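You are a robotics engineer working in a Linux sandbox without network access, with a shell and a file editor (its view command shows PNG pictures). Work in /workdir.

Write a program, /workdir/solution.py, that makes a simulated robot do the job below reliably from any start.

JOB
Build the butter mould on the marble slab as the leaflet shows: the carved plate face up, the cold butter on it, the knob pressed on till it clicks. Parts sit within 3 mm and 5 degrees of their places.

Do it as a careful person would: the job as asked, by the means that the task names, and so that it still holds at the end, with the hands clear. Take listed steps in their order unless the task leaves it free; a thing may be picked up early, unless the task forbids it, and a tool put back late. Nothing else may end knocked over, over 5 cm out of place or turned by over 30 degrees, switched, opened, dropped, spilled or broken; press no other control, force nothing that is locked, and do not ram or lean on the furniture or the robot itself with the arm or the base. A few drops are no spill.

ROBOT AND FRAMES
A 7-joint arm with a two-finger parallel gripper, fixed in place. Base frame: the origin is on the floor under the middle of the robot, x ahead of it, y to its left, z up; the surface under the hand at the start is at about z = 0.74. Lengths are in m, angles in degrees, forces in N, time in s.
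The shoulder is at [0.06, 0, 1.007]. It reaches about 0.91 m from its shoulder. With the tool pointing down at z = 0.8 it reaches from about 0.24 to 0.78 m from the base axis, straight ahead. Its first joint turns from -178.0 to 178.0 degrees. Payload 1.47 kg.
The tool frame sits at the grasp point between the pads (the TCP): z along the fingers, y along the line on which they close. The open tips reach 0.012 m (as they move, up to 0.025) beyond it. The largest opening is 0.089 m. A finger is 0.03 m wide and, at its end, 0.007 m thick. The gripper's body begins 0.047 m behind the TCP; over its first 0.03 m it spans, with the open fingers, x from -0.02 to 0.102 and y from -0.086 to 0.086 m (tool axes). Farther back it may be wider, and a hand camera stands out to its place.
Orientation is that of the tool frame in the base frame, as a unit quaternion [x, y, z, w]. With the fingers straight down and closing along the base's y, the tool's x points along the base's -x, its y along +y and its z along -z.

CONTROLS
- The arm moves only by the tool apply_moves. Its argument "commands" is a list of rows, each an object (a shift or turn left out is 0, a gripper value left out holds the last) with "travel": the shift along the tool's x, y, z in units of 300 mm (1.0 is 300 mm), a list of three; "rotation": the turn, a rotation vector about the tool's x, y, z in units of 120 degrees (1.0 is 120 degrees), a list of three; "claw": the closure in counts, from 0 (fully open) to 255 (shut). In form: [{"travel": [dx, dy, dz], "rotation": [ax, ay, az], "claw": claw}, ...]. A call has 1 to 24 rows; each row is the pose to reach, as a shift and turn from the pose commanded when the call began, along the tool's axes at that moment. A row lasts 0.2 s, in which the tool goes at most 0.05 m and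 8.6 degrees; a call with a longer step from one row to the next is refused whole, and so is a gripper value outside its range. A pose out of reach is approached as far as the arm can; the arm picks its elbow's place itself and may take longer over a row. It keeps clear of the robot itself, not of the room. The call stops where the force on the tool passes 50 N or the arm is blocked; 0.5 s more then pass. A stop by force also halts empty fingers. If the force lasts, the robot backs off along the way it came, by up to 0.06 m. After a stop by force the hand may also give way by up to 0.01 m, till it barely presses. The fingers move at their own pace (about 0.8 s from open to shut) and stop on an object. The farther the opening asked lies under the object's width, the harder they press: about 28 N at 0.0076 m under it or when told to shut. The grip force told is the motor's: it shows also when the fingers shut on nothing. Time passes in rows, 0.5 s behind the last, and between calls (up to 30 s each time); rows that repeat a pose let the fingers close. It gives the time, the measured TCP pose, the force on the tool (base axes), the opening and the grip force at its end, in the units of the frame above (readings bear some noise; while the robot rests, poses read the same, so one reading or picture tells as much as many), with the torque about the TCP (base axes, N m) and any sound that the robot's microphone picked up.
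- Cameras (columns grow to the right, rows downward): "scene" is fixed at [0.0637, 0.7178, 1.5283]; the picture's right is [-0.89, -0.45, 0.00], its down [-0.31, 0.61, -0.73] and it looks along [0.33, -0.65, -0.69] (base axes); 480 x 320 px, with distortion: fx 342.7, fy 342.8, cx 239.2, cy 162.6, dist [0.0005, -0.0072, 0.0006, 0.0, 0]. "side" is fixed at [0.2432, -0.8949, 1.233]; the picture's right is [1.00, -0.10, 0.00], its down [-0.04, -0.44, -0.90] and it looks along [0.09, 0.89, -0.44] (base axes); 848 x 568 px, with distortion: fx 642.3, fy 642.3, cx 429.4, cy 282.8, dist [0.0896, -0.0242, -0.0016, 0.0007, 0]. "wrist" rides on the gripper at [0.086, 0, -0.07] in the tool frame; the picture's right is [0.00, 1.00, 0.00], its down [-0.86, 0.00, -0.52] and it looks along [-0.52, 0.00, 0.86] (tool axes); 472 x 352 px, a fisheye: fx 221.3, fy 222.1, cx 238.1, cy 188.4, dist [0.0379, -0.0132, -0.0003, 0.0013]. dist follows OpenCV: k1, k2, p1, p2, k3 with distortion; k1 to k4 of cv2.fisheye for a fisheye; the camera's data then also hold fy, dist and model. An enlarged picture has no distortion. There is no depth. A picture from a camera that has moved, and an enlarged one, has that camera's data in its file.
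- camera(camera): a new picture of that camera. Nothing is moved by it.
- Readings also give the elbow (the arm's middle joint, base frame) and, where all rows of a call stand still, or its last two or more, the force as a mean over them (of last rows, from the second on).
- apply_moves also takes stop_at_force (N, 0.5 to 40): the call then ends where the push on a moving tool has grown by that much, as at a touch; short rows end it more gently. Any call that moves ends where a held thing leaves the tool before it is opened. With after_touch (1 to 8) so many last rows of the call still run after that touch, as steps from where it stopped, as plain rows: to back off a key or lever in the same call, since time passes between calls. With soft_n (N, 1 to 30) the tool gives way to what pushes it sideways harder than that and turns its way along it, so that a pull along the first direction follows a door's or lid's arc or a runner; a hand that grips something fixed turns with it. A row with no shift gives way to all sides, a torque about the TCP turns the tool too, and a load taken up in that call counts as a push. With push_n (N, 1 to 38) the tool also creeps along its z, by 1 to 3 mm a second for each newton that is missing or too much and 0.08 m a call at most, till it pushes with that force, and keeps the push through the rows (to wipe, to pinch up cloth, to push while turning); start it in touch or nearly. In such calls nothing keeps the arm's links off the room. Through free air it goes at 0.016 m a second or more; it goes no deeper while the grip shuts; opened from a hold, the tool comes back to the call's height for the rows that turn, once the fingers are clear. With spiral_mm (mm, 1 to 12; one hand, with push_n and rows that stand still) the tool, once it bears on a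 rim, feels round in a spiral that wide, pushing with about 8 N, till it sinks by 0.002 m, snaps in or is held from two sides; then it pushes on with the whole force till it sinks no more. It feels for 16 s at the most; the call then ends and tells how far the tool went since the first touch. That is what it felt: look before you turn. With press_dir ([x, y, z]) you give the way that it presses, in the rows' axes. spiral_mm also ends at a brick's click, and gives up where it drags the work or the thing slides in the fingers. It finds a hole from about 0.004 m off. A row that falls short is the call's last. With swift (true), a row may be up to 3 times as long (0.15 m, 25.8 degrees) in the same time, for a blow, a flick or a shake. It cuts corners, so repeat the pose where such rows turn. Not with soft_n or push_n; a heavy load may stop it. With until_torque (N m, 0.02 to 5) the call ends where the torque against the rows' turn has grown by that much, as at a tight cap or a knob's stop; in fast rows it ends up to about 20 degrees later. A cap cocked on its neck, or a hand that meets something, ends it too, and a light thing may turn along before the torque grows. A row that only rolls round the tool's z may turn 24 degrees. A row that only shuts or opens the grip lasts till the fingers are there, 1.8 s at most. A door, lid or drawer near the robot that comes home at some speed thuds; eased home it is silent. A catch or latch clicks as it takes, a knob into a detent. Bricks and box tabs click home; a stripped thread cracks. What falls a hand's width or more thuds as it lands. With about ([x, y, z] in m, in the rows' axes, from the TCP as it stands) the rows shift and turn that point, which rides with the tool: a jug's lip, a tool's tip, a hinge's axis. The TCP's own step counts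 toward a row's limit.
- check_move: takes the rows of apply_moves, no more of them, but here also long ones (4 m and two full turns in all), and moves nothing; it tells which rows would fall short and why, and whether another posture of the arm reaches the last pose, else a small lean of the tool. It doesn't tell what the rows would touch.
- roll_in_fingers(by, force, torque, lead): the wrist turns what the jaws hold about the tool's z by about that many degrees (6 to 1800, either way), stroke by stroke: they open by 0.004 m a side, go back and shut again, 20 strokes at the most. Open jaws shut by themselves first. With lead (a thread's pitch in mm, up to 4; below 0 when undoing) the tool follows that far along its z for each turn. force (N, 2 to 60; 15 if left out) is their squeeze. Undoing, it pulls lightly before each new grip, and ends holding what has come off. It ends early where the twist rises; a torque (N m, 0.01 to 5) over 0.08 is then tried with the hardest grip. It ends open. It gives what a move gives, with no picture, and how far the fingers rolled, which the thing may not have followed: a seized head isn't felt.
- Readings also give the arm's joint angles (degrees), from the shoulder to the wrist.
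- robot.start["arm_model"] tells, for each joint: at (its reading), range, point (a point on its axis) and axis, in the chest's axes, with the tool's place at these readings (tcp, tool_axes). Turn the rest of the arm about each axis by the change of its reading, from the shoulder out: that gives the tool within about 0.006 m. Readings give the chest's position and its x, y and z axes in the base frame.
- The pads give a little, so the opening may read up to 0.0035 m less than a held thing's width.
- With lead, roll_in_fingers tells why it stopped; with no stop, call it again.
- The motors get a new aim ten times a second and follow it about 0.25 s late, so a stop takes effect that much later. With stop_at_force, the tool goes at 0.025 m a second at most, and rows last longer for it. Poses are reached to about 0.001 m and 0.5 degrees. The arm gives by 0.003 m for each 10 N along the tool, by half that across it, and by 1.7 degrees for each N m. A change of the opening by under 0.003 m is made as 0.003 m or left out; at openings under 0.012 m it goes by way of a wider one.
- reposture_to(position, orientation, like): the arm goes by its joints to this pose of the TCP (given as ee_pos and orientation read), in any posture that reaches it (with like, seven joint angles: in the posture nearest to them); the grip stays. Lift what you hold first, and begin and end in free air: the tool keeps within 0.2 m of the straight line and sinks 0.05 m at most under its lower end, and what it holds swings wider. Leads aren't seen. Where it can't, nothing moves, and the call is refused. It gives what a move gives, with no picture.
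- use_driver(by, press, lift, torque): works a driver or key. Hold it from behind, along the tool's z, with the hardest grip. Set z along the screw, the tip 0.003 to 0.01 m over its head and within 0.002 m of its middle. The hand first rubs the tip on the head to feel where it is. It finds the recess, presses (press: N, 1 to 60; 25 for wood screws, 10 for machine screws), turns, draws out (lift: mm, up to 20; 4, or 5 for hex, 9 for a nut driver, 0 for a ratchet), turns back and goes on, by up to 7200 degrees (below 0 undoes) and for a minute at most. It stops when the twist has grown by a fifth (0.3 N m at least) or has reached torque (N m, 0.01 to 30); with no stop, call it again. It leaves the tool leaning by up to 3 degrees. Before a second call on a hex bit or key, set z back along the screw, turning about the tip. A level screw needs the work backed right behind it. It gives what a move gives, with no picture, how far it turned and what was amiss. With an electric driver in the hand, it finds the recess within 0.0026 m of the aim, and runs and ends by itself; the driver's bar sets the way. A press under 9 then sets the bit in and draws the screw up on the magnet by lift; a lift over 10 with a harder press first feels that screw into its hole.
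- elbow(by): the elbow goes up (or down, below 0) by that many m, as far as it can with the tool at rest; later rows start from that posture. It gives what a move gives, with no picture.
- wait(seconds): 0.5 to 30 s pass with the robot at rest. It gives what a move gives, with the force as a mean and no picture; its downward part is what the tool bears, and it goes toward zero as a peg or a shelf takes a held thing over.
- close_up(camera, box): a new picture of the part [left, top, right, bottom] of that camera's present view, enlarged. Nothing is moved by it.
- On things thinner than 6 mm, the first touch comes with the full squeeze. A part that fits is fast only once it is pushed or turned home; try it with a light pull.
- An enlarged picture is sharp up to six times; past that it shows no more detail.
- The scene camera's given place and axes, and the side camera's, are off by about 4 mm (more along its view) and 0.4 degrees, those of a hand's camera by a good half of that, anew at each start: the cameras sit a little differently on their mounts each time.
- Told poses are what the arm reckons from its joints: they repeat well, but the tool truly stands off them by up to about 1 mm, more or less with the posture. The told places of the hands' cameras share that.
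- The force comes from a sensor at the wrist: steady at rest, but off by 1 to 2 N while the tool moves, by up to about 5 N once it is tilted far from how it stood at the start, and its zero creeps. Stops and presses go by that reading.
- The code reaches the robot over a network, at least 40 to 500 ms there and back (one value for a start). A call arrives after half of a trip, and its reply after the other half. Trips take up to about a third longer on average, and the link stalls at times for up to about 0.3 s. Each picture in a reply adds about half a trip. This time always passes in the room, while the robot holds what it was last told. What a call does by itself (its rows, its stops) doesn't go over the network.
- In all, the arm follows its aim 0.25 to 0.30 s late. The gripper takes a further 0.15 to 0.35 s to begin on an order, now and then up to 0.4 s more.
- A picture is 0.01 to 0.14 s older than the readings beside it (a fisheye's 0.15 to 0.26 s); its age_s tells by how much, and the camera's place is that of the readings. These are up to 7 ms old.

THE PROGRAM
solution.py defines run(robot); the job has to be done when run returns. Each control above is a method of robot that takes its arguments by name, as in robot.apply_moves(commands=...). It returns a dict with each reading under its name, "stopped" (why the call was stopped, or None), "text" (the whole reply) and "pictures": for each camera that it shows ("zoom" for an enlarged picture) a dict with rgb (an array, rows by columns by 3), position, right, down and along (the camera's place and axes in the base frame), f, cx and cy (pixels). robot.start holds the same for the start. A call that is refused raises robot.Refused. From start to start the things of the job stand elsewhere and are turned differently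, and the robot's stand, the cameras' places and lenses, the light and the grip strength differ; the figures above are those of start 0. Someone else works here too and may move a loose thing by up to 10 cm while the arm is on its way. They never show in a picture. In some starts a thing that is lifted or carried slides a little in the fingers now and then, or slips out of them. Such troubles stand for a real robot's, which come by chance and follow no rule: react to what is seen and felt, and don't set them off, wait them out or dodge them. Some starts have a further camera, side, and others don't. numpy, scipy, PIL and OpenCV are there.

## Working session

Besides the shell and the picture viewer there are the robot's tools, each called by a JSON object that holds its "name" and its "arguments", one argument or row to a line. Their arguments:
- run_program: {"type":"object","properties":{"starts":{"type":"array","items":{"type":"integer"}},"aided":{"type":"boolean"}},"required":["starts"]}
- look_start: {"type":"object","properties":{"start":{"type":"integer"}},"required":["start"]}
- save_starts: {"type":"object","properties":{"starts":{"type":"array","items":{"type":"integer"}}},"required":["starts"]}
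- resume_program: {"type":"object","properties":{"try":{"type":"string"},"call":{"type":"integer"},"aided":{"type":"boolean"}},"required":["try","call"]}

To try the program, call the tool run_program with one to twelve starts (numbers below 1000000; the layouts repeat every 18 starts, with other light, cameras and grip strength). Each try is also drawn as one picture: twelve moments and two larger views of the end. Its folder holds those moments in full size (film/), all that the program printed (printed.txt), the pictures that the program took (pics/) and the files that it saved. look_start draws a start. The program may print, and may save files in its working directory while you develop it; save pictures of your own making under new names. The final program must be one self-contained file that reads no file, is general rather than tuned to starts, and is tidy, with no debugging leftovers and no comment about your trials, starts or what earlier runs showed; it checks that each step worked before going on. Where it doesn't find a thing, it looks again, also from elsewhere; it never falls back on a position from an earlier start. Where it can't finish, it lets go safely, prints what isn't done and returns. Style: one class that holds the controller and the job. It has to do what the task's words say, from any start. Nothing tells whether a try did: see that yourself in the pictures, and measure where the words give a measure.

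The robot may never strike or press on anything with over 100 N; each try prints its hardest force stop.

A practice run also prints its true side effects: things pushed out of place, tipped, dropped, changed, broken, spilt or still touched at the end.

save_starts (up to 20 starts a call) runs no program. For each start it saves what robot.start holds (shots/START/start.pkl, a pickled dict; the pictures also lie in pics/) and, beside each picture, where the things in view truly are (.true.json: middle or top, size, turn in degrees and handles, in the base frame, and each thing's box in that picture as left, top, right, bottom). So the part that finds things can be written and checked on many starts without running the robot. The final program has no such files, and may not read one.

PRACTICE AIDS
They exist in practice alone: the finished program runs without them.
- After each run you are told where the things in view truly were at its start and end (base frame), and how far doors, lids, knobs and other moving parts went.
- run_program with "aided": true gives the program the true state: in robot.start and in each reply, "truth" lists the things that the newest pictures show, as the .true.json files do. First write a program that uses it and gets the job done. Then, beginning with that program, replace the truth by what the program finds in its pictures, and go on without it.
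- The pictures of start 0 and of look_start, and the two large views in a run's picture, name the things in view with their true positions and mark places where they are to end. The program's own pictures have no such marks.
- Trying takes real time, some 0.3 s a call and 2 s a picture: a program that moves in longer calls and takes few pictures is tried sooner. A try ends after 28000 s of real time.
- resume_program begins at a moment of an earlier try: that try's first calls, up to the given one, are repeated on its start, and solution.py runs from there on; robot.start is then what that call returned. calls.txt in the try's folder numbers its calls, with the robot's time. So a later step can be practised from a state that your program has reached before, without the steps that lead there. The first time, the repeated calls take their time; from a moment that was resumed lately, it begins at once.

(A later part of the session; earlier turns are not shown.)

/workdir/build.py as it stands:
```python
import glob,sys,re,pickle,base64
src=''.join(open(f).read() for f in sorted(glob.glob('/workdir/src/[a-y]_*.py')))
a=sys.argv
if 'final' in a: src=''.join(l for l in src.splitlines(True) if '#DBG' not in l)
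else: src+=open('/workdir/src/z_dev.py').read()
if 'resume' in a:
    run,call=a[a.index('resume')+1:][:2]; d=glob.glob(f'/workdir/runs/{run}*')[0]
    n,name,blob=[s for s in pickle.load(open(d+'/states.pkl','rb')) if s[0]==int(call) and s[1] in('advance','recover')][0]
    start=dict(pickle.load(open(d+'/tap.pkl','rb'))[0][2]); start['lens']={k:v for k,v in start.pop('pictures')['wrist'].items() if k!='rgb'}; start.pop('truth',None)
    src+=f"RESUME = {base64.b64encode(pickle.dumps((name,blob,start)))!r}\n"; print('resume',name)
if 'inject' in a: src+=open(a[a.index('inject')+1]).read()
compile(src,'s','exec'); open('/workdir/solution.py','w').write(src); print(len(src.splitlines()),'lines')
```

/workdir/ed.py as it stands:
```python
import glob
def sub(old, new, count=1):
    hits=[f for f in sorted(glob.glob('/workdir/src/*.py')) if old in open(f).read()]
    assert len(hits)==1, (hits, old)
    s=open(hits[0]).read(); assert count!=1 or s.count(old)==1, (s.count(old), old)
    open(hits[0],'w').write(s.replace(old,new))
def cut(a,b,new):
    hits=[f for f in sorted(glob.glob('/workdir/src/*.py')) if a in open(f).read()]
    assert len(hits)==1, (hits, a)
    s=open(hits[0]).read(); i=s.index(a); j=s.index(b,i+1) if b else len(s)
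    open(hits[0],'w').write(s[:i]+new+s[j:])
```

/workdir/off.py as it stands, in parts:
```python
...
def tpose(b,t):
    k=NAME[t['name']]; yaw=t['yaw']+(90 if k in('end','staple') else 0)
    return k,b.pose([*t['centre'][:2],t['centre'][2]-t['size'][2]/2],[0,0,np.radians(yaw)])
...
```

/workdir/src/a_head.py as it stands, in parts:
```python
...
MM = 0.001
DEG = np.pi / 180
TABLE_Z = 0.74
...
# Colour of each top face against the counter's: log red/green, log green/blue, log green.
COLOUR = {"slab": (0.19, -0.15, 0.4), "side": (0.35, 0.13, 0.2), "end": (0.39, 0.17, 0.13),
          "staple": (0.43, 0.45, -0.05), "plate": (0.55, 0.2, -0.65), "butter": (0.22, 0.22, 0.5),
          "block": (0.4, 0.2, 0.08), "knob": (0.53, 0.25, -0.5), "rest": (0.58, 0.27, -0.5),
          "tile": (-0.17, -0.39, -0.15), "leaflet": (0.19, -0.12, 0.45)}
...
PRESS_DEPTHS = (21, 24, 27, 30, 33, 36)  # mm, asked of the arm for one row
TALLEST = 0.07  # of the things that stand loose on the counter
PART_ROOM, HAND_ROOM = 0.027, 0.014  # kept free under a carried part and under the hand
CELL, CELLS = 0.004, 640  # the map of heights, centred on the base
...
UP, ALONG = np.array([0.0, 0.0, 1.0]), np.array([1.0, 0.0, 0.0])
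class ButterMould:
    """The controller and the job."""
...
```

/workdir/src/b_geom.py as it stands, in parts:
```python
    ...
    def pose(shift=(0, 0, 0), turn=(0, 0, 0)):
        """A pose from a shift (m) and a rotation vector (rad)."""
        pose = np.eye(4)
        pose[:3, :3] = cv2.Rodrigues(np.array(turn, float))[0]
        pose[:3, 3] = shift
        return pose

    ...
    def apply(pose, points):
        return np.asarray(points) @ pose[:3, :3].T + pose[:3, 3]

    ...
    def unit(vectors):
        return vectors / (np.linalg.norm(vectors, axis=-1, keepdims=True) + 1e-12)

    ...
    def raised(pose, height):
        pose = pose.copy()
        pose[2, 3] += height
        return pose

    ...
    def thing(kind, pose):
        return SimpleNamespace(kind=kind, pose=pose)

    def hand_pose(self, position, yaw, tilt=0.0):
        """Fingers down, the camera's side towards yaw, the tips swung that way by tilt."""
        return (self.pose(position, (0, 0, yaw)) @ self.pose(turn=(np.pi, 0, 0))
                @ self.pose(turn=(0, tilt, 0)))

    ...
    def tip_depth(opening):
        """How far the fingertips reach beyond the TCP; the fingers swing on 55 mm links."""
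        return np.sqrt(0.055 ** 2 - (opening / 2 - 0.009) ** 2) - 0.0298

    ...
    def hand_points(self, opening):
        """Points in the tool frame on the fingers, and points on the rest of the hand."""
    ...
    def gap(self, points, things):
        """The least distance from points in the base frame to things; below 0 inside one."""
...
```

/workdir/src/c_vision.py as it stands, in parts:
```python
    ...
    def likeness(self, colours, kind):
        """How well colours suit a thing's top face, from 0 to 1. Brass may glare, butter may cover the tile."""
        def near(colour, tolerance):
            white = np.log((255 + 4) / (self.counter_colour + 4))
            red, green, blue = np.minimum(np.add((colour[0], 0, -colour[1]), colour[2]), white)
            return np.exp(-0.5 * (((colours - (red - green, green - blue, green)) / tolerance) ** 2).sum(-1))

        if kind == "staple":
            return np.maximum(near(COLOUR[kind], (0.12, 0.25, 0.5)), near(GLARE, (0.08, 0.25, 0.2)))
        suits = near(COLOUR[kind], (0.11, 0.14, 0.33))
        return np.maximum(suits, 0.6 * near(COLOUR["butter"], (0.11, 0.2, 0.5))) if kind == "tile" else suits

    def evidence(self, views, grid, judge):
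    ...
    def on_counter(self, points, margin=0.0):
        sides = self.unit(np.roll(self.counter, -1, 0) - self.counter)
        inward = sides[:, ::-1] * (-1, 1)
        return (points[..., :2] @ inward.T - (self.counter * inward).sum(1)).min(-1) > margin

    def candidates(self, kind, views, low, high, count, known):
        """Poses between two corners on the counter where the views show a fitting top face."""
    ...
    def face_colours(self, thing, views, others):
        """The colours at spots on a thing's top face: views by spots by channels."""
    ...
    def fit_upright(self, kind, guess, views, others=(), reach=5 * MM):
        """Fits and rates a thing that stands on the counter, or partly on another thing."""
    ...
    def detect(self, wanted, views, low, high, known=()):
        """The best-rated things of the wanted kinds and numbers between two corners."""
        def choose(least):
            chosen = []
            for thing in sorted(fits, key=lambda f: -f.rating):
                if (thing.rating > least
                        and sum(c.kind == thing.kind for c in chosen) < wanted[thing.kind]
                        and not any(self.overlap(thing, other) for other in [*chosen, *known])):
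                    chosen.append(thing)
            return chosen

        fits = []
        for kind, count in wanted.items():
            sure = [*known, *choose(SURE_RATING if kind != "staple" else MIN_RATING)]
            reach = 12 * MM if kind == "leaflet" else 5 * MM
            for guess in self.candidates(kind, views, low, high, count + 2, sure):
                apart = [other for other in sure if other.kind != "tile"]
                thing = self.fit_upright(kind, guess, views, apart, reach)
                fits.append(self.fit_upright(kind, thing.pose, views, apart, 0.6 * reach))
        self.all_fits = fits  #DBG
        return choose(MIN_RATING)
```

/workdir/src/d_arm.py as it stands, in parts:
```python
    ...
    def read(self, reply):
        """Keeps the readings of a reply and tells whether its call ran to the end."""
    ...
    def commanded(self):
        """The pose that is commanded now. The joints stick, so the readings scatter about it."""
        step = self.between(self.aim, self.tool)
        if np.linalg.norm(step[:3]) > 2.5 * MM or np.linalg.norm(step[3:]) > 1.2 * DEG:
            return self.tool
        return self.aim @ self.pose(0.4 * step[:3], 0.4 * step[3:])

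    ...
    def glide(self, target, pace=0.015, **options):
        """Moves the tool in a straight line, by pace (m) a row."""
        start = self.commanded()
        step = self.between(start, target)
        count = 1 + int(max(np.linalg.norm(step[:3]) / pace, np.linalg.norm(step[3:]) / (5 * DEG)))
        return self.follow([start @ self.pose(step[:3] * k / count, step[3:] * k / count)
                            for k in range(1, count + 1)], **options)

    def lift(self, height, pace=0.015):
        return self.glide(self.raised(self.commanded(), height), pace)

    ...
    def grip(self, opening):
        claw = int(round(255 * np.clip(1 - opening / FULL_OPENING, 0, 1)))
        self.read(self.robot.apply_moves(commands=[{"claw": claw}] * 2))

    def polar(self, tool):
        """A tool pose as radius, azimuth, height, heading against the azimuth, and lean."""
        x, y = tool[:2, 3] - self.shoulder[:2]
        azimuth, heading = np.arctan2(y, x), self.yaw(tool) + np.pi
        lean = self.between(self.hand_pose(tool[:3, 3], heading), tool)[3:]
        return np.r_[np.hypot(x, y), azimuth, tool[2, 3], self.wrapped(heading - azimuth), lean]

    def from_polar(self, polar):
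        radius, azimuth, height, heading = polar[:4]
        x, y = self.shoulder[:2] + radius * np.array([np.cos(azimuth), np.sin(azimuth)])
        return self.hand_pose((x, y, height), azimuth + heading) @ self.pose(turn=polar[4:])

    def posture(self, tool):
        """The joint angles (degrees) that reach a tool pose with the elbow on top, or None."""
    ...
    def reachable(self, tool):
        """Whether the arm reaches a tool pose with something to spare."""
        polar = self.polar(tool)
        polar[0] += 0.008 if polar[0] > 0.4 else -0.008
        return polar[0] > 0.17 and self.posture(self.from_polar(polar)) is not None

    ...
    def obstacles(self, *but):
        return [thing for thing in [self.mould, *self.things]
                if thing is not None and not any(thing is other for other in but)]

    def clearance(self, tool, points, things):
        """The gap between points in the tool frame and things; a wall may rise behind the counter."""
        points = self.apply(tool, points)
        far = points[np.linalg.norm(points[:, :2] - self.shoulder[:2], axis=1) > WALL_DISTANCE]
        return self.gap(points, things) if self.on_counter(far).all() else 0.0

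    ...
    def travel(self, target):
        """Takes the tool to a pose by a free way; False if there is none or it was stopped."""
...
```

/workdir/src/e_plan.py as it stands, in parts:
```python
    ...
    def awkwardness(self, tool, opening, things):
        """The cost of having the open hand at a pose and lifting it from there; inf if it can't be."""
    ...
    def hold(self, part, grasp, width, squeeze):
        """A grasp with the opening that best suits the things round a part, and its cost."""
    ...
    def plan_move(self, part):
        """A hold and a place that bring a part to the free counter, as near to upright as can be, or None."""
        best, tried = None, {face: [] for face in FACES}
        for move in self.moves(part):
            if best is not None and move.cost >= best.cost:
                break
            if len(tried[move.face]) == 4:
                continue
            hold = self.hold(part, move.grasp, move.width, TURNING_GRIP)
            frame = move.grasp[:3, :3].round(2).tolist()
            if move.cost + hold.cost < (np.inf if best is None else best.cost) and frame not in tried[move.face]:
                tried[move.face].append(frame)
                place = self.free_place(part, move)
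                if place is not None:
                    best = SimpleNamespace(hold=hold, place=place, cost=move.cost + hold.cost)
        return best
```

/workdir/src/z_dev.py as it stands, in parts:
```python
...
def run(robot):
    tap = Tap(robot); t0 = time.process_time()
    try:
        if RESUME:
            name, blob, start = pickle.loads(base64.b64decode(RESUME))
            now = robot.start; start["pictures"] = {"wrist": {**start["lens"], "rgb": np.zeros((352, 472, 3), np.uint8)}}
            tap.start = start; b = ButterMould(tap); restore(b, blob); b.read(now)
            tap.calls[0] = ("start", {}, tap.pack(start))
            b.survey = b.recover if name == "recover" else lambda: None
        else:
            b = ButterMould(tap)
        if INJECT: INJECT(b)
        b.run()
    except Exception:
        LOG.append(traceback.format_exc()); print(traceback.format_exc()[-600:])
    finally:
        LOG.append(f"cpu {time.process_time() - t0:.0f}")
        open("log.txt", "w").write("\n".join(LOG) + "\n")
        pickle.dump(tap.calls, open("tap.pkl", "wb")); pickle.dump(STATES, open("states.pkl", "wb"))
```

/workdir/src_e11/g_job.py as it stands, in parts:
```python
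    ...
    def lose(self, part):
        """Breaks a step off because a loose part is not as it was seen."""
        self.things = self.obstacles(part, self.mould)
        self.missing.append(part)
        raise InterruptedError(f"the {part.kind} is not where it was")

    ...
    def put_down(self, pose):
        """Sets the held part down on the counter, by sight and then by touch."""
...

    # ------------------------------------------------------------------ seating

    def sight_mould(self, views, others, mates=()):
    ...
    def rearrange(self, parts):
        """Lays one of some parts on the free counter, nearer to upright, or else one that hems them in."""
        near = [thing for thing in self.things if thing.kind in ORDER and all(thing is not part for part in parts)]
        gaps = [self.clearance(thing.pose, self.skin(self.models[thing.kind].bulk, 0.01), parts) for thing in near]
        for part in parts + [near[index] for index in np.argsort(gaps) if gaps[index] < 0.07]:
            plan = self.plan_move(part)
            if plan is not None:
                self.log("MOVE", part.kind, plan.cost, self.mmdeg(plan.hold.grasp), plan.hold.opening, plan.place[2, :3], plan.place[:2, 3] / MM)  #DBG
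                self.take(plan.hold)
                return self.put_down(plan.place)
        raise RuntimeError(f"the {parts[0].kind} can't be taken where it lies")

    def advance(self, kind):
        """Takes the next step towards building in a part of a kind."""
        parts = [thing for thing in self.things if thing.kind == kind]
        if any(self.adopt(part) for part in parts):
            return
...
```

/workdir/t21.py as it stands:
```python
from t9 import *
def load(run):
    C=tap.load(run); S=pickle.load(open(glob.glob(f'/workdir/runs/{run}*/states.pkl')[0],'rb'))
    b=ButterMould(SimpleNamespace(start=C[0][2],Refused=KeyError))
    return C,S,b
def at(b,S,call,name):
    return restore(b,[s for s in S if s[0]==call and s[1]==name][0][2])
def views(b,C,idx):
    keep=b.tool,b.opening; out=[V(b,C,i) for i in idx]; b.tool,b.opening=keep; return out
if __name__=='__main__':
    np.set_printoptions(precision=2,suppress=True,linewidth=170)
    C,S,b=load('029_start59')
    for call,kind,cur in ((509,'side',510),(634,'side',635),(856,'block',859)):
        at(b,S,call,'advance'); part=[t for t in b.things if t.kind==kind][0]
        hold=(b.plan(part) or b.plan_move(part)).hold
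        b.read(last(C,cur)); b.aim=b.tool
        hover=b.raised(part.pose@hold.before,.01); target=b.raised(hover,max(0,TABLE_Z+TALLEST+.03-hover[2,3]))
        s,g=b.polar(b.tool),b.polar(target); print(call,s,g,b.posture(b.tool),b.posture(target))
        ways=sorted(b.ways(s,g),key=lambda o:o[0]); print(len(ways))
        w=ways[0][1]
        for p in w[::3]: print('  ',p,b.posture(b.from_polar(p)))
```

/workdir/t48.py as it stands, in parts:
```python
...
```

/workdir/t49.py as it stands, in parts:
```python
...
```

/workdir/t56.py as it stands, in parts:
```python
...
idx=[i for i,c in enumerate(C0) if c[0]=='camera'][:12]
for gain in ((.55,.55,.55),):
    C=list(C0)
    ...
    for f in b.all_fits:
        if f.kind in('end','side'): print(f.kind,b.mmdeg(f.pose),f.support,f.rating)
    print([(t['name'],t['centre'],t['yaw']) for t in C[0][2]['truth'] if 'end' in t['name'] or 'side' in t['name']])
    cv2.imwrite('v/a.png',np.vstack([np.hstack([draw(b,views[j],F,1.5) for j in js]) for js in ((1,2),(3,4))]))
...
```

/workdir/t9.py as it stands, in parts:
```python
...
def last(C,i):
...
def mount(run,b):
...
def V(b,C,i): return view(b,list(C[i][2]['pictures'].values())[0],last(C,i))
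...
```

View /workdir/v/a.png

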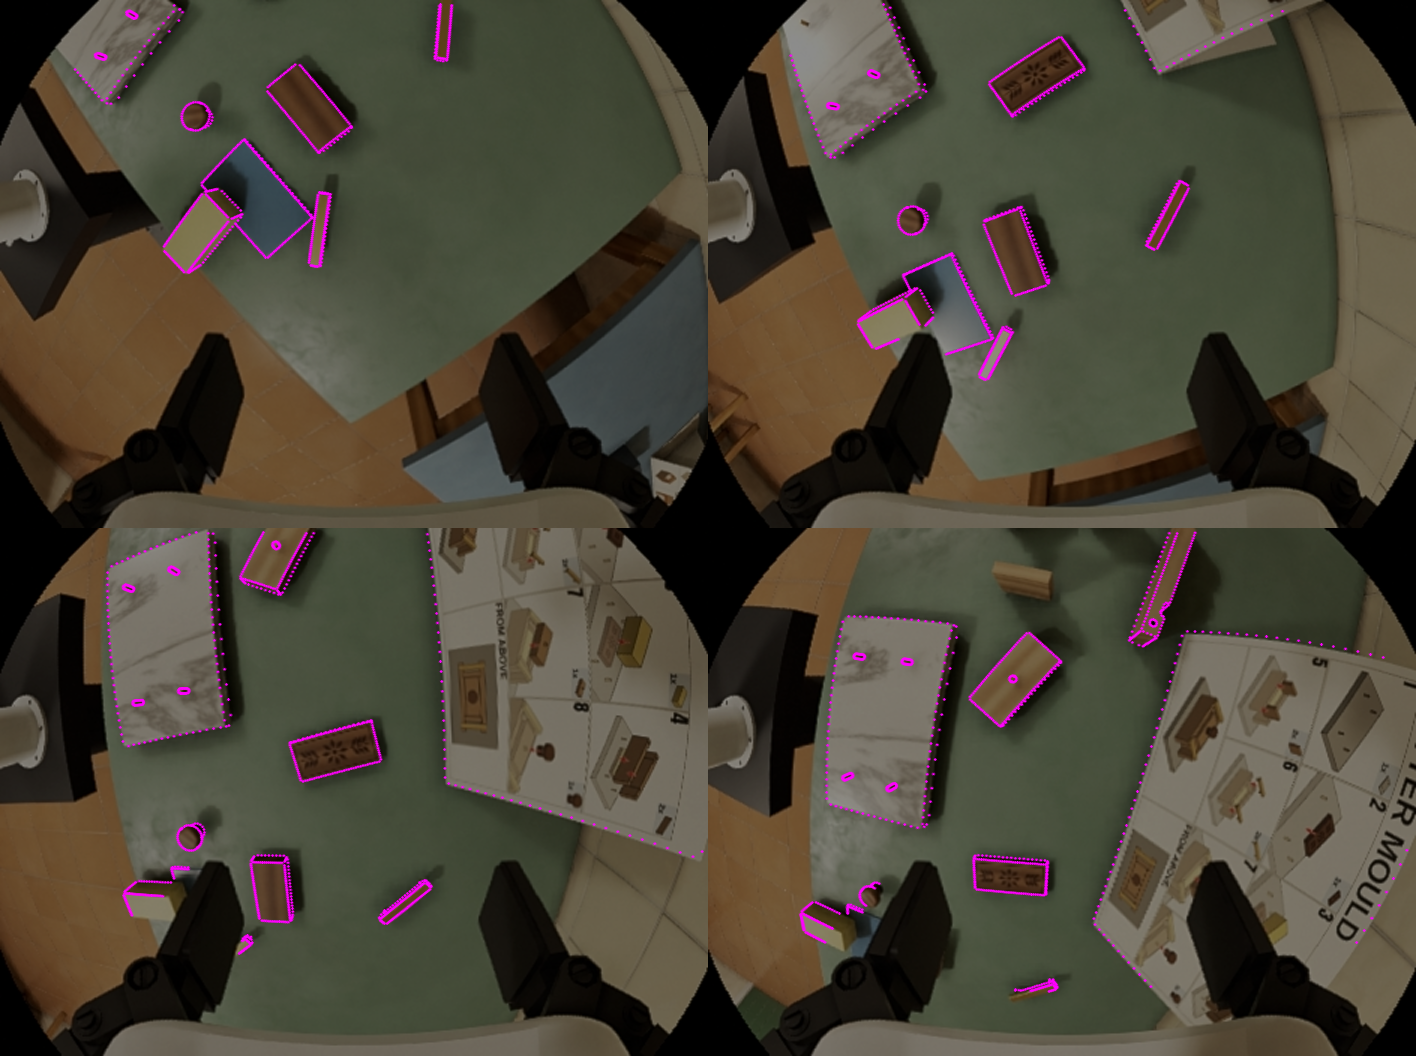

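```bash
cd /workdir && cat > t57.py <<'EOF'
from t21 import *
import sys,time,copy,os
np.set_printoptions(precision=2,suppress=True,linewidth=190)
R={}; seen=set()
for d in sorted(glob.glob('runs/*'))[::-1]:
    st=int(d.split('start')[1]); run=os.path.basename(d)
    if st in seen or not os.path.exists(d+'/tap.pkl') or int(run[:3])<26: continue
    raw=pickle.load(open(d+'/tap.pkl','rb'))
    if 'scene' not in raw[0][2].get('pictures',{}) or 'truth' not in raw[0][2]: continue
    seen.add(st)
    idx=[i for i,c in enumerate(raw) if c[0]=='camera'][:12]
    C=list(raw)
    for i in [0]+idx:
        n,kw,r=raw[i]; r=dict(r); r['pictures']={k:{**p,'rgb':cv2.imdecode(p['rgb'],1)} for k,p in r['pictures'].items()}; C[i]=(n,kw,r)
    b=ButterMould(SimpleNamespace(start=C[0][2],Refused=KeyError)); b.tied=1
    try: mount(run,b)
    except Exception: continue
    views=[V(b,C,i) for i in idx]
    T=[b.thing(*tpose(b,t)) for t in C[0][2]['truth'] if t['name'] in NAME and t['name']!='leaflet']
    for th in T:
        col=b.face_colours(th,views,[o for o in T if o is not th and o.kind!='tile'])
        if len(col): R.setdefault(th.kind,[]).append([st,*np.median(np.nanmedian(col,axis=1),axis=0),np.nanmean(b.likeness(col,th.kind))])
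pickle.dump(R,open('colours.pkl','wb'))
for k,v in R.items():
    v=np.array(v); print(k,len(v),COLOUR[k]); print(np.percentile(v[:,1:],[0,5,25,50,75,95,100],axis=0).T)
EOF
OMP_NUM_THREADS=1 python3 t57.py 2>&1 | tail -60
```

```text
slab 52 (0.19, -0.15, 0.4)
[[ 0.15  0.16  0.17  0.18  0.19  0.2   0.21]
 [-0.18 -0.17 -0.16 -0.15 -0.14 -0.12 -0.1 ]
 [ 0.35  0.38  0.42  0.45  0.47  0.5   0.53]
 [ 0.83  0.86  0.88  0.9   0.91  0.92  0.92]]
side 104 (0.35, 0.13, 0.2)
[[0.25 0.28 0.3  0.32 0.34 0.37 0.39]
 [0.05 0.07 0.09 0.11 0.13 0.16 0.17]
 [0.06 0.13 0.18 0.23 0.25 0.29 0.37]
 [0.55 0.7  0.83 0.87 0.91 0.94 0.97]]
end 104 (0.39, 0.17, 0.13)
[[ 0.26  0.29  0.33  0.36  0.41  0.44  0.45]
 [ 0.07  0.1   0.13  0.17  0.21  0.22  0.24]
 [-0.11 -0.    0.04  0.14  0.23  0.26  0.31]
 [ 0.44  0.56  0.75  0.83  0.89  0.92  0.94]]
staple 104 (0.43, 0.45, -0.05)
[[ 0.23  0.27  0.34  0.42  0.45  0.46  0.48]
 [ 0.16  0.24  0.39  0.51  0.53  0.56  0.62]
 [-0.2  -0.18 -0.14 -0.11  0.05  0.32  0.42]
 [ 0.43  0.51  0.67  0.78  0.87  0.9   0.94]]
plate 52 (0.55, 0.2, -0.65)
[[ 0.49  0.5   0.52  0.54  0.57  0.6   0.61]
 [ 0.1   0.12  0.15  0.19  0.26  0.3   0.35]
 [-0.77 -0.75 -0.67 -0.58 -0.5  -0.41 -0.36]
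 [ 0.42  0.44  0.47  0.52  0.58  0.64  0.7 ]]
butter 52 (0.22, 0.22, 0.5)
[[0.13 0.16 0.19 0.2  0.21 0.23 0.24]
 [0.07 0.08 0.13 0.16 0.2  0.24 0.29]
 [0.39 0.41 0.44 0.49 0.51 0.58 0.61]
 [0.46 0.57 0.71 0.79 0.88 0.95 0.98]]
block 52 (0.4, 0.2, 0.08)
[[ 0.29  0.31  0.36  0.38  0.4   0.42  0.42]
 [ 0.11  0.12  0.16  0.18  0.19  0.21  0.22]
 [-0.01  0.01  0.06  0.09  0.13  0.19  0.21]
 [ 0.42  0.51  0.73  0.79  0.84  0.87  0.88]]
knob 52 (0.53, 0.25, -0.5)
[[ 0.41  0.45  0.48  0.53  0.55  0.56  0.56]
 [ 0.08  0.1   0.14  0.22  0.24  0.26  0.26]
 [-0.57 -0.53 -0.49 -0.46 -0.37 -0.22 -0.19]
 [ 0.27  0.38  0.49  0.72  0.77  0.79  0.81]]
tile 27 (-0.17, -0.39, -0.15)
[[-0.19 -0.18 -0.17 -0.15 -0.13 -0.1  -0.08]
 [-0.42 -0.41 -0.4  -0.39 -0.37 -0.33 -0.29]
 [-0.7  -0.58 -0.22 -0.17 -0.04  0.01  0.02]
 [ 0.27  0.37  0.5   0.62  0.72  0.75  0.78]]
rest 28 (0.58, 0.27, -0.5)
[[ 0.53  0.54  0.56  0.57  0.57  0.59  0.59]
 [ 0.23  0.24  0.25  0.26  0.27  0.28  0.29]
 [-0.59 -0.55 -0.53 -0.51 -0.5  -0.48 -0.45]
 [ 0.63  0.65  0.69  0.72  0.75  0.8   0.81]]
```

```bash
cd /workdir && cat > e15.py <<'EOF'
from ed import *
cut('''COLOUR = {"slab"''','''GLARE =''','''COLOUR = {"slab": (0.18, -0.15, 0.44), "side": (0.32, 0.11, 0.22), "end": (0.35, 0.15, 0.14),
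          "staple": (0.43, 0.45, -0.05), "plate": (0.55, 0.2, -0.62), "butter": (0.21, 0.19, 0.5),
          "block": (0.37, 0.17, 0.09), "knob": (0.51, 0.2, -0.44), "rest": (0.58, 0.27, -0.5),
          "tile": (-0.16, -0.39, -0.15), "leaflet": (0.19, -0.12, 0.45)}
''')
EOF
python3 e15.py; sed -i 's/for gain in .*/for gain in ((1,1,1),(1.25,1,.8),(1.35,1.35,1.35),(.55,.55,.55)):/' t55.py; (OMP_NUM_THREADS=1 python3 t55.py 035_start96 > o1.txt &) ; OMP_NUM_THREADS=1 python3 t55.py 035_start99 > o2.txt; sleep 8; cat o1.txt o2.txt
```

```text
035_start96 (1, 1, 1) 1.08 [119. 138. 120.] 14 leaflet:0.86 slab:0.79 end:0.88 end:0.87 rest:0.87 butter:0.87 side:0.86 block:0.86 staple:0.85 staple:0.84 side:0.84 plate:0.83 knob:0.83 tile:0.80
035_start96 (1.25, 1, 0.8) 1.08 [148. 138.  96.] 14 leaflet:0.86 slab:0.80 end:0.88 rest:0.87 end:0.87 side:0.86 block:0.85 staple:0.85 butter:0.84 knob:0.84 side:0.83 plate:0.83 staple:0.82 tile:0.81
035_start96 (1.35, 1.35, 1.35) 1.08 [160. 186. 162.] 13 leaflet:0.85 slab:0.79 end:0.88 rest:0.87 side:0.86 staple:0.86 end:0.85 knob:0.84 plate:0.83 butter:0.82 tile:0.81 side:0.81 block:0.80
035_start96 (0.55, 0.55, 0.55) 1.08 [65. 75. 66.] 14 leaflet:0.86 slab:0.80 end:0.88 rest:0.88 end:0.87 butter:0.87 side:0.86 block:0.86 staple:0.85 staple:0.84 side:0.84 knob:0.83 plate:0.83 tile:0.80
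035_start99 (1, 1, 1) 1.08 [137. 152. 116.] 14 leaflet:0.77 slab:0.63 end:0.91 butter:0.90 rest:0.89 end:0.87 staple:0.86 tile:0.86 knob:0.86 block:0.86 staple:0.86 side:0.84 plate:0.81 side:0.74
035_start99 (1.25, 1, 0.8) 1.08 [171. 153.  92.] 12 slab:0.64 end:0.91 rest:0.89 staple:0.87 end:0.87 block:0.85 knob:0.85 staple:0.83 plate:0.81 tile:0.76 butter:0.59 side:0.54
035_start99 (1.35, 1.35, 1.35) 1.08 [184. 205. 156.] 12 leaflet:0.77 slab:0.64 end:0.90 butter:0.89 rest:0.89 staple:0.87 tile:0.87 block:0.86 knob:0.86 staple:0.85 plate:0.82 end:0.46
035_start99 (0.55, 0.55, 0.55) 1.08 [75. 84. 63.] 14 leaflet:0.77 slab:0.63 end:0.91 butter:0.90 rest:0.90 staple:0.87 end:0.86 tile:0.86 staple:0.86 block:0.86 knob:0.86 side:0.84 plate:0.81 side:0.74
```

```bash
cd /workdir && cat > e16.py <<'EOF'
from ed import *
cut('''        """How well colours suit a thing's top face, from 0 to 1. Brass''','''        if kind == "staple":
            return np.maximum(near''','''        """How well colours suit a thing's top face, from 0 to 1.

        A bright face may be overexposed, brass may glare, and butter may cover the tile.
        """
        def near(colour, tolerance):
            white = np.log((255 + 4) / (self.counter_colour + 4))
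            red, green, blue = np.minimum(np.add((colour[0], 0, -colour[1]), colour[2]), white)
            misses = [(((colours - each) / tolerance) ** 2).sum(-1) for each in (colour, (red - green, green - blue, green))]
            return np.exp(-0.5 * np.minimum(*misses))

''')
EOF
python3 e16.py; sed -i 's/for gain in .*/for gain in ((1.25,1,.8),(1.2,1.2,1.2),(1.35,1.35,1.35)):/' t55.py; (OMP_NUM_THREADS=1 python3 t55.py 035_start96 > o1.txt &) ; OMP_NUM_THREADS=1 python3 t55.py 035_start99 > o2.txt; sleep 8; cat o1.txt o2.txt
```

```text
035_start96 (1.25, 1, 0.8) 1.08 [148. 138.  96.] 14 leaflet:0.86 slab:0.80 end:0.88 rest:0.87 end:0.87 side:0.86 block:0.85 staple:0.85 butter:0.84 knob:0.84 side:0.83 plate:0.83 staple:0.82 tile:0.81
035_start96 (1.2, 1.2, 1.2) 1.08 [142. 165. 144.] 13 leaflet:0.86 slab:0.79 end:0.88 end:0.87 rest:0.87 side:0.86 staple:0.86 block:0.85 side:0.83 butter:0.83 plate:0.83 knob:0.83 tile:0.80
035_start96 (1.35, 1.35, 1.35) 1.08 [160. 186. 162.] 13 leaflet:0.85 slab:0.79 end:0.88 rest:0.87 side:0.86 staple:0.86 end:0.85 knob:0.84 plate:0.83 tile:0.81 butter:0.81 side:0.81 block:0.80
035_start99 (1.25, 1, 0.8) 1.08 [171. 153.  92.] 14 leaflet:0.76 slab:0.64 end:0.91 rest:0.89 staple:0.87 end:0.87 tile:0.86 block:0.85 knob:0.85 side:0.85 butter:0.84 staple:0.83 plate:0.81 side:0.74
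035_start99 (1.2, 1.2, 1.2) 1.08 [164. 182. 139.] 14 leaflet:0.77 slab:0.64 end:0.91 butter:0.90 rest:0.89 tile:0.87 staple:0.87 end:0.86 knob:0.86 block:0.86 staple:0.85 side:0.85 plate:0.82 side:0.74
035_start99 (1.35, 1.35, 1.35) 1.08 [184. 205. 156.] 14 leaflet:0.77 slab:0.64 end:0.90 butter:0.89 rest:0.89 staple:0.87 tile:0.87 end:0.86 block:0.86 knob:0.86 staple:0.85 plate:0.82 side:0.61 side:0.52
```

```bash
cd /workdir && sed -e "s/035_start99/035_start96/; s/((.55,.55,.55),)/((1.2,1.2,1.2),)/; s/in('end','side')/in('staple',)/; s/'end' in t\['name'\] or 'side' in t\['name'\]/'brass' in t['name']/" t56.py | head -n -4 > t58.py; cat >> t58.py <<'EOF'
    for t in [t for t in C[0][2]['truth'] if 'brass' in t['name']]:
        k,P=tpose(b,t); th=b.thing(k,P)
        col=b.face_colours(th,views,[]); print(np.nanmean(col,axis=1)); print(np.nanmean(b.likeness(col,'staple'),axis=1))
        f=b.fit_upright('staple',P,views); print(f.support,f.rating)
    print([b.mmdeg(p) for p in b.candidates('staple',views,lo,hi,8,[f for f in F if f.kind!='staple'])])
EOF
OMP_NUM_THREADS=1 python3 t58.py
```

```text
staple [ 637.75 -312.9   740.18   -5.08   -0.8    23.04] 0.8579452090302712 0.8579452090302712
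staple [ 905.37 -326.03  740.15    0.07   -0.32  162.71] 0.6888553771845076 0.0
staple [ 803.97 -287.57  741.      1.38   -0.78  166.62] 0.743100515495212 0.0
staple [ 914.   -218.01  740.      0.      0.     90.  ] 0.0 0.0
[('brass staple', [0.344, -0.207, 0.752], 105.0), ('brass staple', [0.637, -0.311, 0.752], 113.0)]
[[ 0.42  0.47 -0.37]
 [ 0.39  0.45 -0.08]
 [ 0.22  0.31  0.28]
 [ 0.15 -0.14  0.46]
 [ 0.16 -0.16  0.44]
 [ 0.18  0.14  0.44]
 [ 0.29  0.28  0.12]
 [ 0.33  0.37  0.16]
 [ 0.22  0.28  0.32]
 [ 0.38  0.46 -0.03]
 [ 0.49  0.64 -0.4 ]]
[0.66 0.86 0.18 0.98 0.99 0.5  0.38 0.63 0.33 0.88 0.53]
0.8112164910389541 0.8112164910389541
[[ 0.45  0.57 -0.2 ]
 [ 0.4   0.51 -0.09]
 [ 0.39  0.46 -0.07]
 [ 0.36  0.38 -0.02]
 [ 0.41  0.54 -0.12]]
[0.84 0.92 0.91 0.79 0.9 ]
0.8441637281039546 0.8441637281039546
[array([ 636.  , -310.01,  740.  ,    0.  ,    0.  ,   24.  ]), array([ 906.  , -324.01,  740.  ,    0.  ,    0.  ,  162.  ]), array([ 806.  , -290.01,  740.  ,    0.  ,    0.  ,  174.  ]), array([ 914.  , -218.01,  740.  ,    0.  ,    0.  ,   90.  ]), array([ 344.  , -208.01,  740.  ,    0.  ,    0.  ,   18.  ]), array([ 952.  , -304.01,  740.  ,    0.  ,    0.  ,   72.  ]), array([ 934.  , -260.01,  740.  ,    0.  ,    0.  ,  138.  ]), array([ 938.  , -246.01,  740.  ,    0.  ,    0.  ,  138.  ])]
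```

```bash
cd /workdir && python3 - <<'EOF'
from ed import *
sub('low, high, count + 2, sure)','low, high, 2 * count + 2, sure)')
EOF
OMP_NUM_THREADS=1 python3 t48.py; OMP_NUM_THREADS=1 python3 t49.py; grep -n -E "PLAN|MOVE|INTERR|located" runs/035_start105/log.txt | head -30;  grep -n -E "PLAN|MOVE|INTERR|located" runs/035_start106/log.txt
```

```text
[0.06 0.   1.01] [ 0.43  0.91  0.85 -1.43  0.    1.05  0.  ]
[358.73 285.89 831.09 -90.96 -52.27 -90.63]
[ 0.51  0.82  0.89  0.23  0.   -0.53 -0.  ] [49.37 37.06  0.   76.56 -5.18 96.08 -9.73] [ 0.49  0.81  0.84  0.24  0.   -0.53 -0.  ] [48.86 35.2   0.   88.05 -5.41 86.46 -9.28]
40
   [ 0.43  0.91  0.85 -1.43  0.    1.05  0.  ] [ 77.59  19.02   0.   126.25 -59.02  74.57 145.85]
   [ 0.44  0.95  0.85 -1.16  0.    0.92  0.  ] [ 75.26   9.22   0.   136.82 -68.68  58.45 139.27]
   [ 0.45  0.98  0.85 -0.9   0.    0.79  0.  ] [ 69.1    2.57   0.   142.76 -76.91  41.28 129.02]
   [ 0.46  1.    0.85 -0.66  0.    0.66  0.  ] [ 61.12   0.91   0.   143.63 -78.69  24.63 112.77]
   [ 0.48  1.    0.85 -0.44  0.    0.54  0.  ] [ 55.37   2.84   0.   142.46 -62.64  12.91  82.23]
   [ 0.5   0.99  0.85 -0.25  0.    0.41  0.  ] [ 55.96   5.5    0.   140.16 -23.89  12.49  35.61]
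   [ 0.52  0.98  0.87 -0.09  0.    0.28  0.  ] [ 56.13   7.43   0.   130.7   -3.14  25.84   8.12]
   [0.53 0.95 0.87 0.03 0.   0.15 0.  ] [ 54.24  13.09   0.   119.96   0.68  38.17  -2.42]
   [0.54 0.92 0.86 0.12 0.   0.03 0.  ] [ 52.54  19.96   0.   109.89   0.42  48.67  -7.3 ]
   [ 0.55  0.89  0.88  0.18  0.   -0.1   0.  ] [51.3  23.59  0.   98.59 -0.98 63.55 -9.49]
   [ 0.54  0.86  0.91  0.21  0.   -0.23 -0.  ] [ 50.49  27.31   0.    88.38  -2.45  77.19 -10.38]
   [ 0.53  0.84  0.93  0.23  0.   -0.36 -0.  ] [ 49.97  30.75   0.    78.86  -3.77  90.46 -10.6 ]
   [ 0.51  0.82  0.95  0.23  0.   -0.48 -0.  ] [ 49.59  34.12   0.    71.5   -4.92 101.63 -10.51]
   [ 0.51  0.82  0.95  0.23  0.   -0.53 -0.  ] [ 49.46  35.42   0.    69.77  -5.27 104.5  -10.42]
[0.06 0.   1.01] [ 0.54  0.15  0.89 -1.49 -0.    0.02 -0.  ]
[ 686.18 -411.53  765.39  165.34   69.87    0.54] [ 0.75 -0.58  0.77  1.38 -0.01  0.   -0.  ] [[ 0.7   0.72  0.01  0.69]
 [ 0.72 -0.7  -0.01 -0.41]
 [ 0.    0.01 -1.    0.77]
 [ 0.    0.    0.    1.  ]]
[('leaflet', array([0.82, 0.06])), ('rest', array([ 0.51, -0.26])), ('tile', array([ 0.42, -0.31])), ('block', array([ 0.46, -0.14])), ('knob', array([ 0.6 , -0.09])), ('staple', array([ 0.69, -0.41]))]
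0
0
[[ 0.97  0.65]
 [ 0.96  0.84]
 [ 0.3   0.84]
 [ 0.29  0.82]
 [ 0.28  0.79]
 [ 0.27  0.76]
 [ 0.27 -0.63]
 [ 0.28 -0.64]
 [ 0.96 -0.64]
 [ 0.97 -0.63]]
4:  35 PLAN plate 1.09 [-0.00 -0.00 25.12 0.00 180.00 0.00] 0.068 0 0
19:  49 INTERRUPTED the plate slipped out of the fingers
35:  79 located plate 0.964 482 [322.49 -106.72 745.57] [-0.00 -0.01 1.00]
36:  79 PLAN plate 0.202 [-0.00 -0.00 25.12 0.00 180.00 0.00] 0.068 0 180
52: 106 PLAN butter 0.0661 [0.00 0.00 43.52 180.00 0.00 0.00] 0.065 0 0
73: 129 PLAN side 0.0267 [0.00 0.00 72.19 180.00 0.00 0.00] 0.036 0 0
94: 154 PLAN side 0.225 [0.00 0.00 72.19 180.00 0.00 0.00] 0.036 1 0
106: 168 INTERRUPTED the side slipped out of the fingers
119: 196 located side 0.922 717 [459.05 279.70 748.46] [-0.00 -1.00 0.00]
120: 196 MOVE side 41.1 [-1.44 -18.78 33.00 -87.75 -23.51 23.51] 0.084 [1.00 0.00 0.00] [358.50 286.42]
123: 202 INTERRUPTED the side is not where it was
136: 230 located side 0.944 822 [504.98 340.93 748.64] [-0.00 -1.00 0.00]
137: 230 MOVE side 60.1 [-0.00 -12.69 33.00 -90.00 0.00 -0.00] 0.084 [0.00 -1.00 0.00] [426.50 321.42]
146: 250 MOVE side 39.4 [-1.44 -18.78 33.00 -87.75 -23.51 23.51] 0.084 [1.00 0.00 0.00] [358.50 286.42]
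155: 270 MOVE side 7.33 [6.95 0.00 66.23 -0.00 -135.00 -0.00] 0.036 [0.00 0.00 1.00] [375.00 350.00]
157: 271 INTERRUPTED the way to the side is not free
166: 281 MOVE side 7.33 [6.95 0.00 66.23 -0.00 -135.00 -0.00] 0.036 [0.00 0.00 1.00] [375.00 350.00]
168: 282 INTERRUPTED the way to the side is not free
177: 291 MOVE side 7.33 [6.95 0.00 66.23 -0.00 -135.00 -0.00] 0.036 [0.00 0.00 1.00] [375.00 350.00]
179: 292 INTERRUPTED the way to the side is not free
188: 301 MOVE side 7.33 [6.95 0.00 66.23 -0.00 -135.00 -0.00] 0.036 [0.00 0.00 1.00] [375.00 350.00]
190: 302 INTERRUPTED the way to the side is not free
199: 311 MOVE side 7.33 [6.95 0.00 66.23 -0.00 -135.00 -0.00] 0.036 [0.00 0.00 1.00] [375.00 350.00]
201: 312 INTERRUPTED the way to the side is not free
210: 321 MOVE side 7.33 [6.95 0.00 66.23 -0.00 -135.00 -0.00] 0.036 [0.00 0.00 1.00] [375.00 350.00]
212: 322 INTERRUPTED the way to the side is not free
221: 331 MOVE side 7.33 [6.95 0.00 66.23 -0.00 -135.00 -0.00] 0.036 [0.00 0.00 1.00] [375.00 350.00]
223: 332 INTERRUPTED the way to the side is not free
232: 341 MOVE side 7.33 [6.95 0.00 66.23 -0.00 -135.00 -0.00] 0.036 [0.00 0.00 1.00] [375.00 350.00]
234: 342 INTERRUPTED the way to the side is not free
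4:  35 PLAN plate 1.64 [-0.00 -0.00 25.12 0.00 180.00 0.00] 0.068 0 180
26:  58 PLAN butter 0.146 [0.00 0.00 43.52 180.00 0.00 0.00] 0.065 0 0
48:  82 PLAN side 0.0777 [-0.00 -0.00 72.19 0.00 180.00 0.00] 0.036 1 0
67: 106 PLAN side 0.204 [0.00 0.00 72.19 180.00 0.00 0.00] 0.036 0 0
86: 130 PLAN end 0.0175 [0.00 0.00 72.12 180.00 0.00 0.00] 0.032 0 0
107: 158 PLAN end 0.0737 [-0.00 -0.00 72.12 0.00 180.00 0.00] 0.032 1 0
127: 191 PLAN staple 0.0273 [0.00 0.00 37.12 180.00 0.00 0.00] 0.032 1 0
134: 198 INTERRUPTED the staple is not where it was
141: 217 located staple 0.934 432 [686.30 -411.60 752.89] [-0.00 -0.01 -1.00]
142: 217 PLAN staple 0.749 [-0.00 -0.00 37.12 0.00 180.00 0.00] 0.032 1 0Traceback (most recent call last):
  File "/workdir/t49.py", line 14, in <module>
    print(z,[ (t,max(r for r in np.arange(.5,.95,.005) if b.reachable(b.from_polar([r,0,z,0,0,t*DEG,0]))).round(3)) for t in (0,15,30,45,60)])
                 ~~~^^^^^^^^^^^^^^^^^^^^^^^^^^^^^^^^^^^^^^^^^^^^^^^^^^^^^^^^^^^^^^^^^^^^^^^^^^^^^^^^^^^^^
ValueError: max() iterable argument is empty
```

```bash
cd /workdir && cat > e17.py <<'EOF'
from ed import *
sub('''TALLEST = 0.07  # of the things that stand loose on the counter
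''','''SHOVE = 0.08  # how far a part is pushed along the counter where it can't be taken
TALLEST = 0.07  # of the things that stand loose on the counter
''')
sub('''                    best = SimpleNamespace(hold=hold, place=place, cost=move.cost + hold.cost)
        return best
''','''                    best = SimpleNamespace(hold=hold, place=place, cost=move.cost + hold.cost)
        return best

    def plan_shove(self, part):
        """The shift that brings a part to a better place, and where the shut fingers begin to push, or None."""
        others, middle = self.obstacles(part), self.middle(part)
        skin, hand = self.skin(self.models[part.kind].bulk, 0.01), np.vstack(self.hand_points(0.0))
        outward, options = self.unit((middle - self.shoulder) * (1, 1, 0)), []
        for bearing in np.arange(0, 360, 30) * DEG:
            shift = SHOVE * np.array([np.cos(bearing), np.sin(bearing), 0])
            gaps = [self.clearance(self.pose(share * shift) @ part.pose, skin, others) for share in (0.2, 0.6, 1)]
            radius = np.linalg.norm((middle + shift - self.shoulder)[:2])
            cost = ((radius - 0.45) / 0.06) ** 2 + max(0, 0.06 - gaps[-1]) / 0.01
            if min(gaps) > 0 and self.on_counter(middle + shift, 0.06):
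                options += [(cost + tilt / 15, shift, tilt * DEG, bearing + turn * DEG)
                            for tilt, turn in itertools.product((0, 15, 30, 45), (90, 270, 180, 0))]
        for _, shift, tilt, heading in sorted(options, key=lambda option: option[0]):
            tool = (self.pose(middle, tilt * np.cross(outward, UP)) @ self.hand_pose((0, 0, 0), heading)
                    @ self.pose(-self.tip_depth(0.0) * UP))
            tool = self.raised(tool, TABLE_Z + 3 * MM - self.apply(tool, hand)[:, 2].min())
            while min(self.gap(self.apply(self.raised(tool, height), hand), [part]) for height in (0, 0.03)) < 6 * MM:
                tool = self.pose(-0.04 * shift) @ tool
            if all(self.awkwardness(self.pose(share * shift) @ tool, 0.0, others) < 8 for share in (0, 0.3, 0.7, 1)):
                return shift, tool
        return None
''')
sub('''    # ------------------------------------------------------------------ seating
''','''    def shove(self, part, shift, start):
        """Pushes a part along the counter with the shut fingers; it has to be found anew."""
        self.grip(0.0)
        if not self.travel(self.raised(start, TALLEST + 0.02)):
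            raise InterruptedError(f"the way to the {part.kind} is not free")
        if self.glide(start, 0.005, stop_at_force=4):
            self.glide(self.pose(shift) @ start, 0.005, stop_at_force=8)
            part.pose = self.pose((self.tool - start)[:3, 3]) @ part.pose
            self.glide(self.pose(-0.08 * shift) @ self.commanded())
        self.lift(TALLEST)
        self.lose(part)

    # ------------------------------------------------------------------ seating
''')
sub('''        """Lays one of some parts on the free counter, nearer to upright, or else one that hems them in."""
''','''        """Lays one of some parts on the free counter, nearer to upright, or one that hems them in, or shoves one."""
''')
sub('''                return self.put_down(plan.place)
        raise''','''                return self.put_down(plan.place)
        for part in parts:
            plan = self.plan_shove(part)
            if plan is not None:
                self.log("SHOVE", part.kind, plan[0] / MM, self.polar(plan[1]))  #DBG
                return self.shove(part, *plan)
        raise''')
EOF
python3 e17.py; cat > t59.py <<'EOF'
from t21 import *
import time
np.set_printoptions(precision=2,suppress=True,linewidth=190)
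C,S,b=load('035_start106'); b.tied=1
at(b,S,240,'rearrange'); b.read(last(C,240)); print(b.shoulder, b.polar(b.tool))
part=[t for t in b.things if t.kind=='staple'][0]; print(b.mmdeg(part.pose), b.polar(part.pose))
for z in (.77,.85,.88):
    print(z,[ (t,max([r for r in np.arange(.5,.95,.005) if b.reachable(b.from_polar([r,0,z,0,0,t*DEG,0]))],default=0)) for t in (0,15,30,45)])
for dr in (0,.03,.06,.09):
    P=part.pose.copy(); part.pose=b.pose(dr*b.unit((b.middle(part)-b.shoulder)*(1,1,0)))@P
    t0=time.time(); p=b.plan_shove(part); print(dr,time.time()-t0, p and (p[0],b.polar(p[1]),b.posture(p[1])))
    part.pose=P
EOF
OMP_NUM_THREADS=1 python3 t59.py
```

```text
[0.06 0.   1.01] [ 0.54  0.15  0.89 -1.49 -0.    0.02 -0.  ]
[ 686.18 -411.53  765.39  165.34   69.87    0.54] [ 0.75 -0.58  0.77  1.38 -0.01  0.   -0.  ]
0.77 [(0, np.float64(0.7150000000000002)), (15, np.float64(0.7750000000000002)), (30, np.float64(0.8250000000000003)), (45, np.float64(0.8550000000000003))]
0.85 [(0, np.float64(0.7100000000000002)), (15, np.float64(0.7750000000000002)), (30, np.float64(0.8300000000000003)), (45, np.float64(0.8650000000000003))]
0.88 [(0, np.float64(0.7050000000000002)), (15, np.float64(0.7700000000000002)), (30, np.float64(0.8250000000000003)), (45, np.float64(0.8650000000000003))]
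0 0.09747457504272461 (array([-0.07,  0.04,  0.  ]), array([ 0.77, -0.58,  0.77, -1.51,  0.26,  0.02,  0.  ]), array([-33.19,  68.5 ,   0.  ,  47.1 ,  -0.05,  49.38,  86.84]))
0.03 0.7595267295837402 (array([-0.08,  0.  ,  0.  ]), array([ 0.82, -0.54,  0.77,  0.48, -0.27,  0.45, -0.06]), array([-30.81,  70.9 ,   0.  ,  49.2 ,  -2.51,  29.92, -28.97]))
0.06 1.4850423336029053 (array([-0.07, -0.04,  0.  ]), array([ 0.83, -0.52,  0.77, -0.48,  0.22,  0.47,  0.05]), array([-29.23,  74.69,   0.  ,  42.06,  -3.72,  33.35,  33.33]))
0.09 3.7253518104553223 None
```

```bash
cd /workdir && python3 build.py resume 035_start106 240
```

```text
resume advance
1967 lines
```

{"name": "resume_program", "arguments": {
  "try": "035_start106",
  "call": 240,
  "aided": true
}}

```text
start 106: the program ran to its end; ended at 786 s after 154 calls; force stops 0; side effects: none; picture: runs/037_start106/film.png
truly, at the start (base frame, m): marble slab middle [0.52, 0.062, 0.761], turned -167.0 degrees; grooved side middle [0.402, 0.35, 0.773], turned -169.0 degrees; end board middle [0.603, 0.435, 0.773], turned -124.0 degrees; brass staple middle [0.318, -0.004, 0.752], turned -56.0 degrees; grooved side middle [0.341, 0.158, 0.773], turned -87.0 degrees; end board middle [0.563, 0.335, 0.773], turned -100.0 degrees; brass staple middle [0.617, -0.36, 0.752], turned 136.0 degrees; carved plate middle [0.353, -0.147, 0.746], turned -33.0 degrees; cold butter middle [0.368, -0.306, 0.766], turned -135.0 degrees; pressing block middle [0.461, -0.14, 0.756], turned -97.0 degrees; wooden knob middle [0.598, -0.087, 0.757], turned -7.0 degrees; staple rest middle [0.51, -0.26, 0.751], turned -90.0 degrees; butter tile middle [0.419, -0.315, 0.743], turned -82.0 degrees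; leaflet middle [0.82, 0.059, 0.873], turned -78.0 degrees
truly, at the end (base frame, m): marble slab middle [0.52, 0.062, 0.761], turned -167.0 degrees; grooved side middle [0.529, 0.029, 0.797], turned -167.0 degrees; end board middle [0.463, 0.048, 0.797], turned -167.0 degrees; brass staple middle [0.597, 0.081, 0.826], turned 13.0 degrees; grooved side middle [0.513, 0.097, 0.797], turned 13.0 degrees; end board middle [0.578, 0.077, 0.797], turned -167.0 degrees; brass staple middle [0.445, 0.045, 0.826], turned 13.0 degrees; carved plate middle [0.52, 0.063, 0.77], turned 13.0 degrees; cold butter middle [0.52, 0.062, 0.797], turned -167.0 degrees; pressing block middle [0.522, 0.064, 0.834], turned 13.0 degrees; wooden knob middle [0.522, 0.064, 0.859], turned 6.0 degrees; staple rest middle [0.51, -0.26, 0.751], turned -90.0 degrees; leaflet middle [0.82, 0.059, 0.873], turned -78.0 degrees; butter tile middle [0.419, -0.315, 0.743], turned -82.0 degrees
solution.py:387: RuntimeWarning: invalid value encountered in divide
  red, green, blue = cv2.split(np.log(rgb / counter_colour + 0.5).astype(np.float32))
Looking again: the staple is not where it was.
The butter mould is built.
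```

```bash
cd /workdir && grep -E "PLAN|MOVE|INTERR|located|SHOVE|stopped|put down" runs/037_start106/log.txt | head -30; sed -i 's/np.zeros((352, 472, 3), np.uint8)/np.full((352, 472, 3), 99, np.uint8)/' src/z_dev.py; python3 build.py resume 035_start105 270
```

```text
   0 SHOVE staple [-69.28 40.00 0.00] [0.77 -0.58 0.77 -1.51 0.26 0.02 0.00]
   6 INTERRUPTED the staple is not where it was
  25 located staple 0.847 412 [629.17 -378.77 752.55] [0.01 -0.07 -1.00]
  25 MOVE staple 46.5 [-2.83 0.00 -6.92 46.59 0.00 173.87] 0.032 [-1.00 0.00 0.00] [420.93 -483.75]
  42 stopped stopped in row 7: the force on the tool changed by [0.4274, -0.4803, 0.7874] [0.7, -0.6, 1.2]
  42 put down [0.37 0.29 -0.17 0.07 0.17 0.06] [0.7, -0.6, 1.2]
  45 MOVE staple 6.59 [-6.83 0.00 32.33 0.00 150.00 0.00] 0.032 [0.00 0.00 1.00] [410.10 -490.00]
  63 stopped stopped in row 8: the force on the tool changed by [0.4161, -0.4872, 0.7729] [0.8, -0.5, 1.3]
  63 put down [0.34 0.41 -0.03 0.18 -0.15 -0.05] [0.8, -0.5, 1.3]
  66 PLAN staple 0.0211 [0.00 0.00 37.12 180.00 0.00 0.00] 0.032 0 180
  89 PLAN block 0.146 [-0.00 -0.00 36.62 0.00 180.00 0.00] 0.068 0 180
 113 PLAN knob 0.00646 [0.00 0.00 29.75 173.87 -46.59 -0.00] 0.052 0 0
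 132 stopped stopped in row 5: the force on the tool changed by [0.5213, 0.0636, 0.8724] [0.2, -0.7, 1.3]
 140 stopped stopped in row 5: the force on the tool changed by [0.5208, 0.0634, 0.902] [0.2, -0.5, 1.9]
resume advance
1967 lines
```

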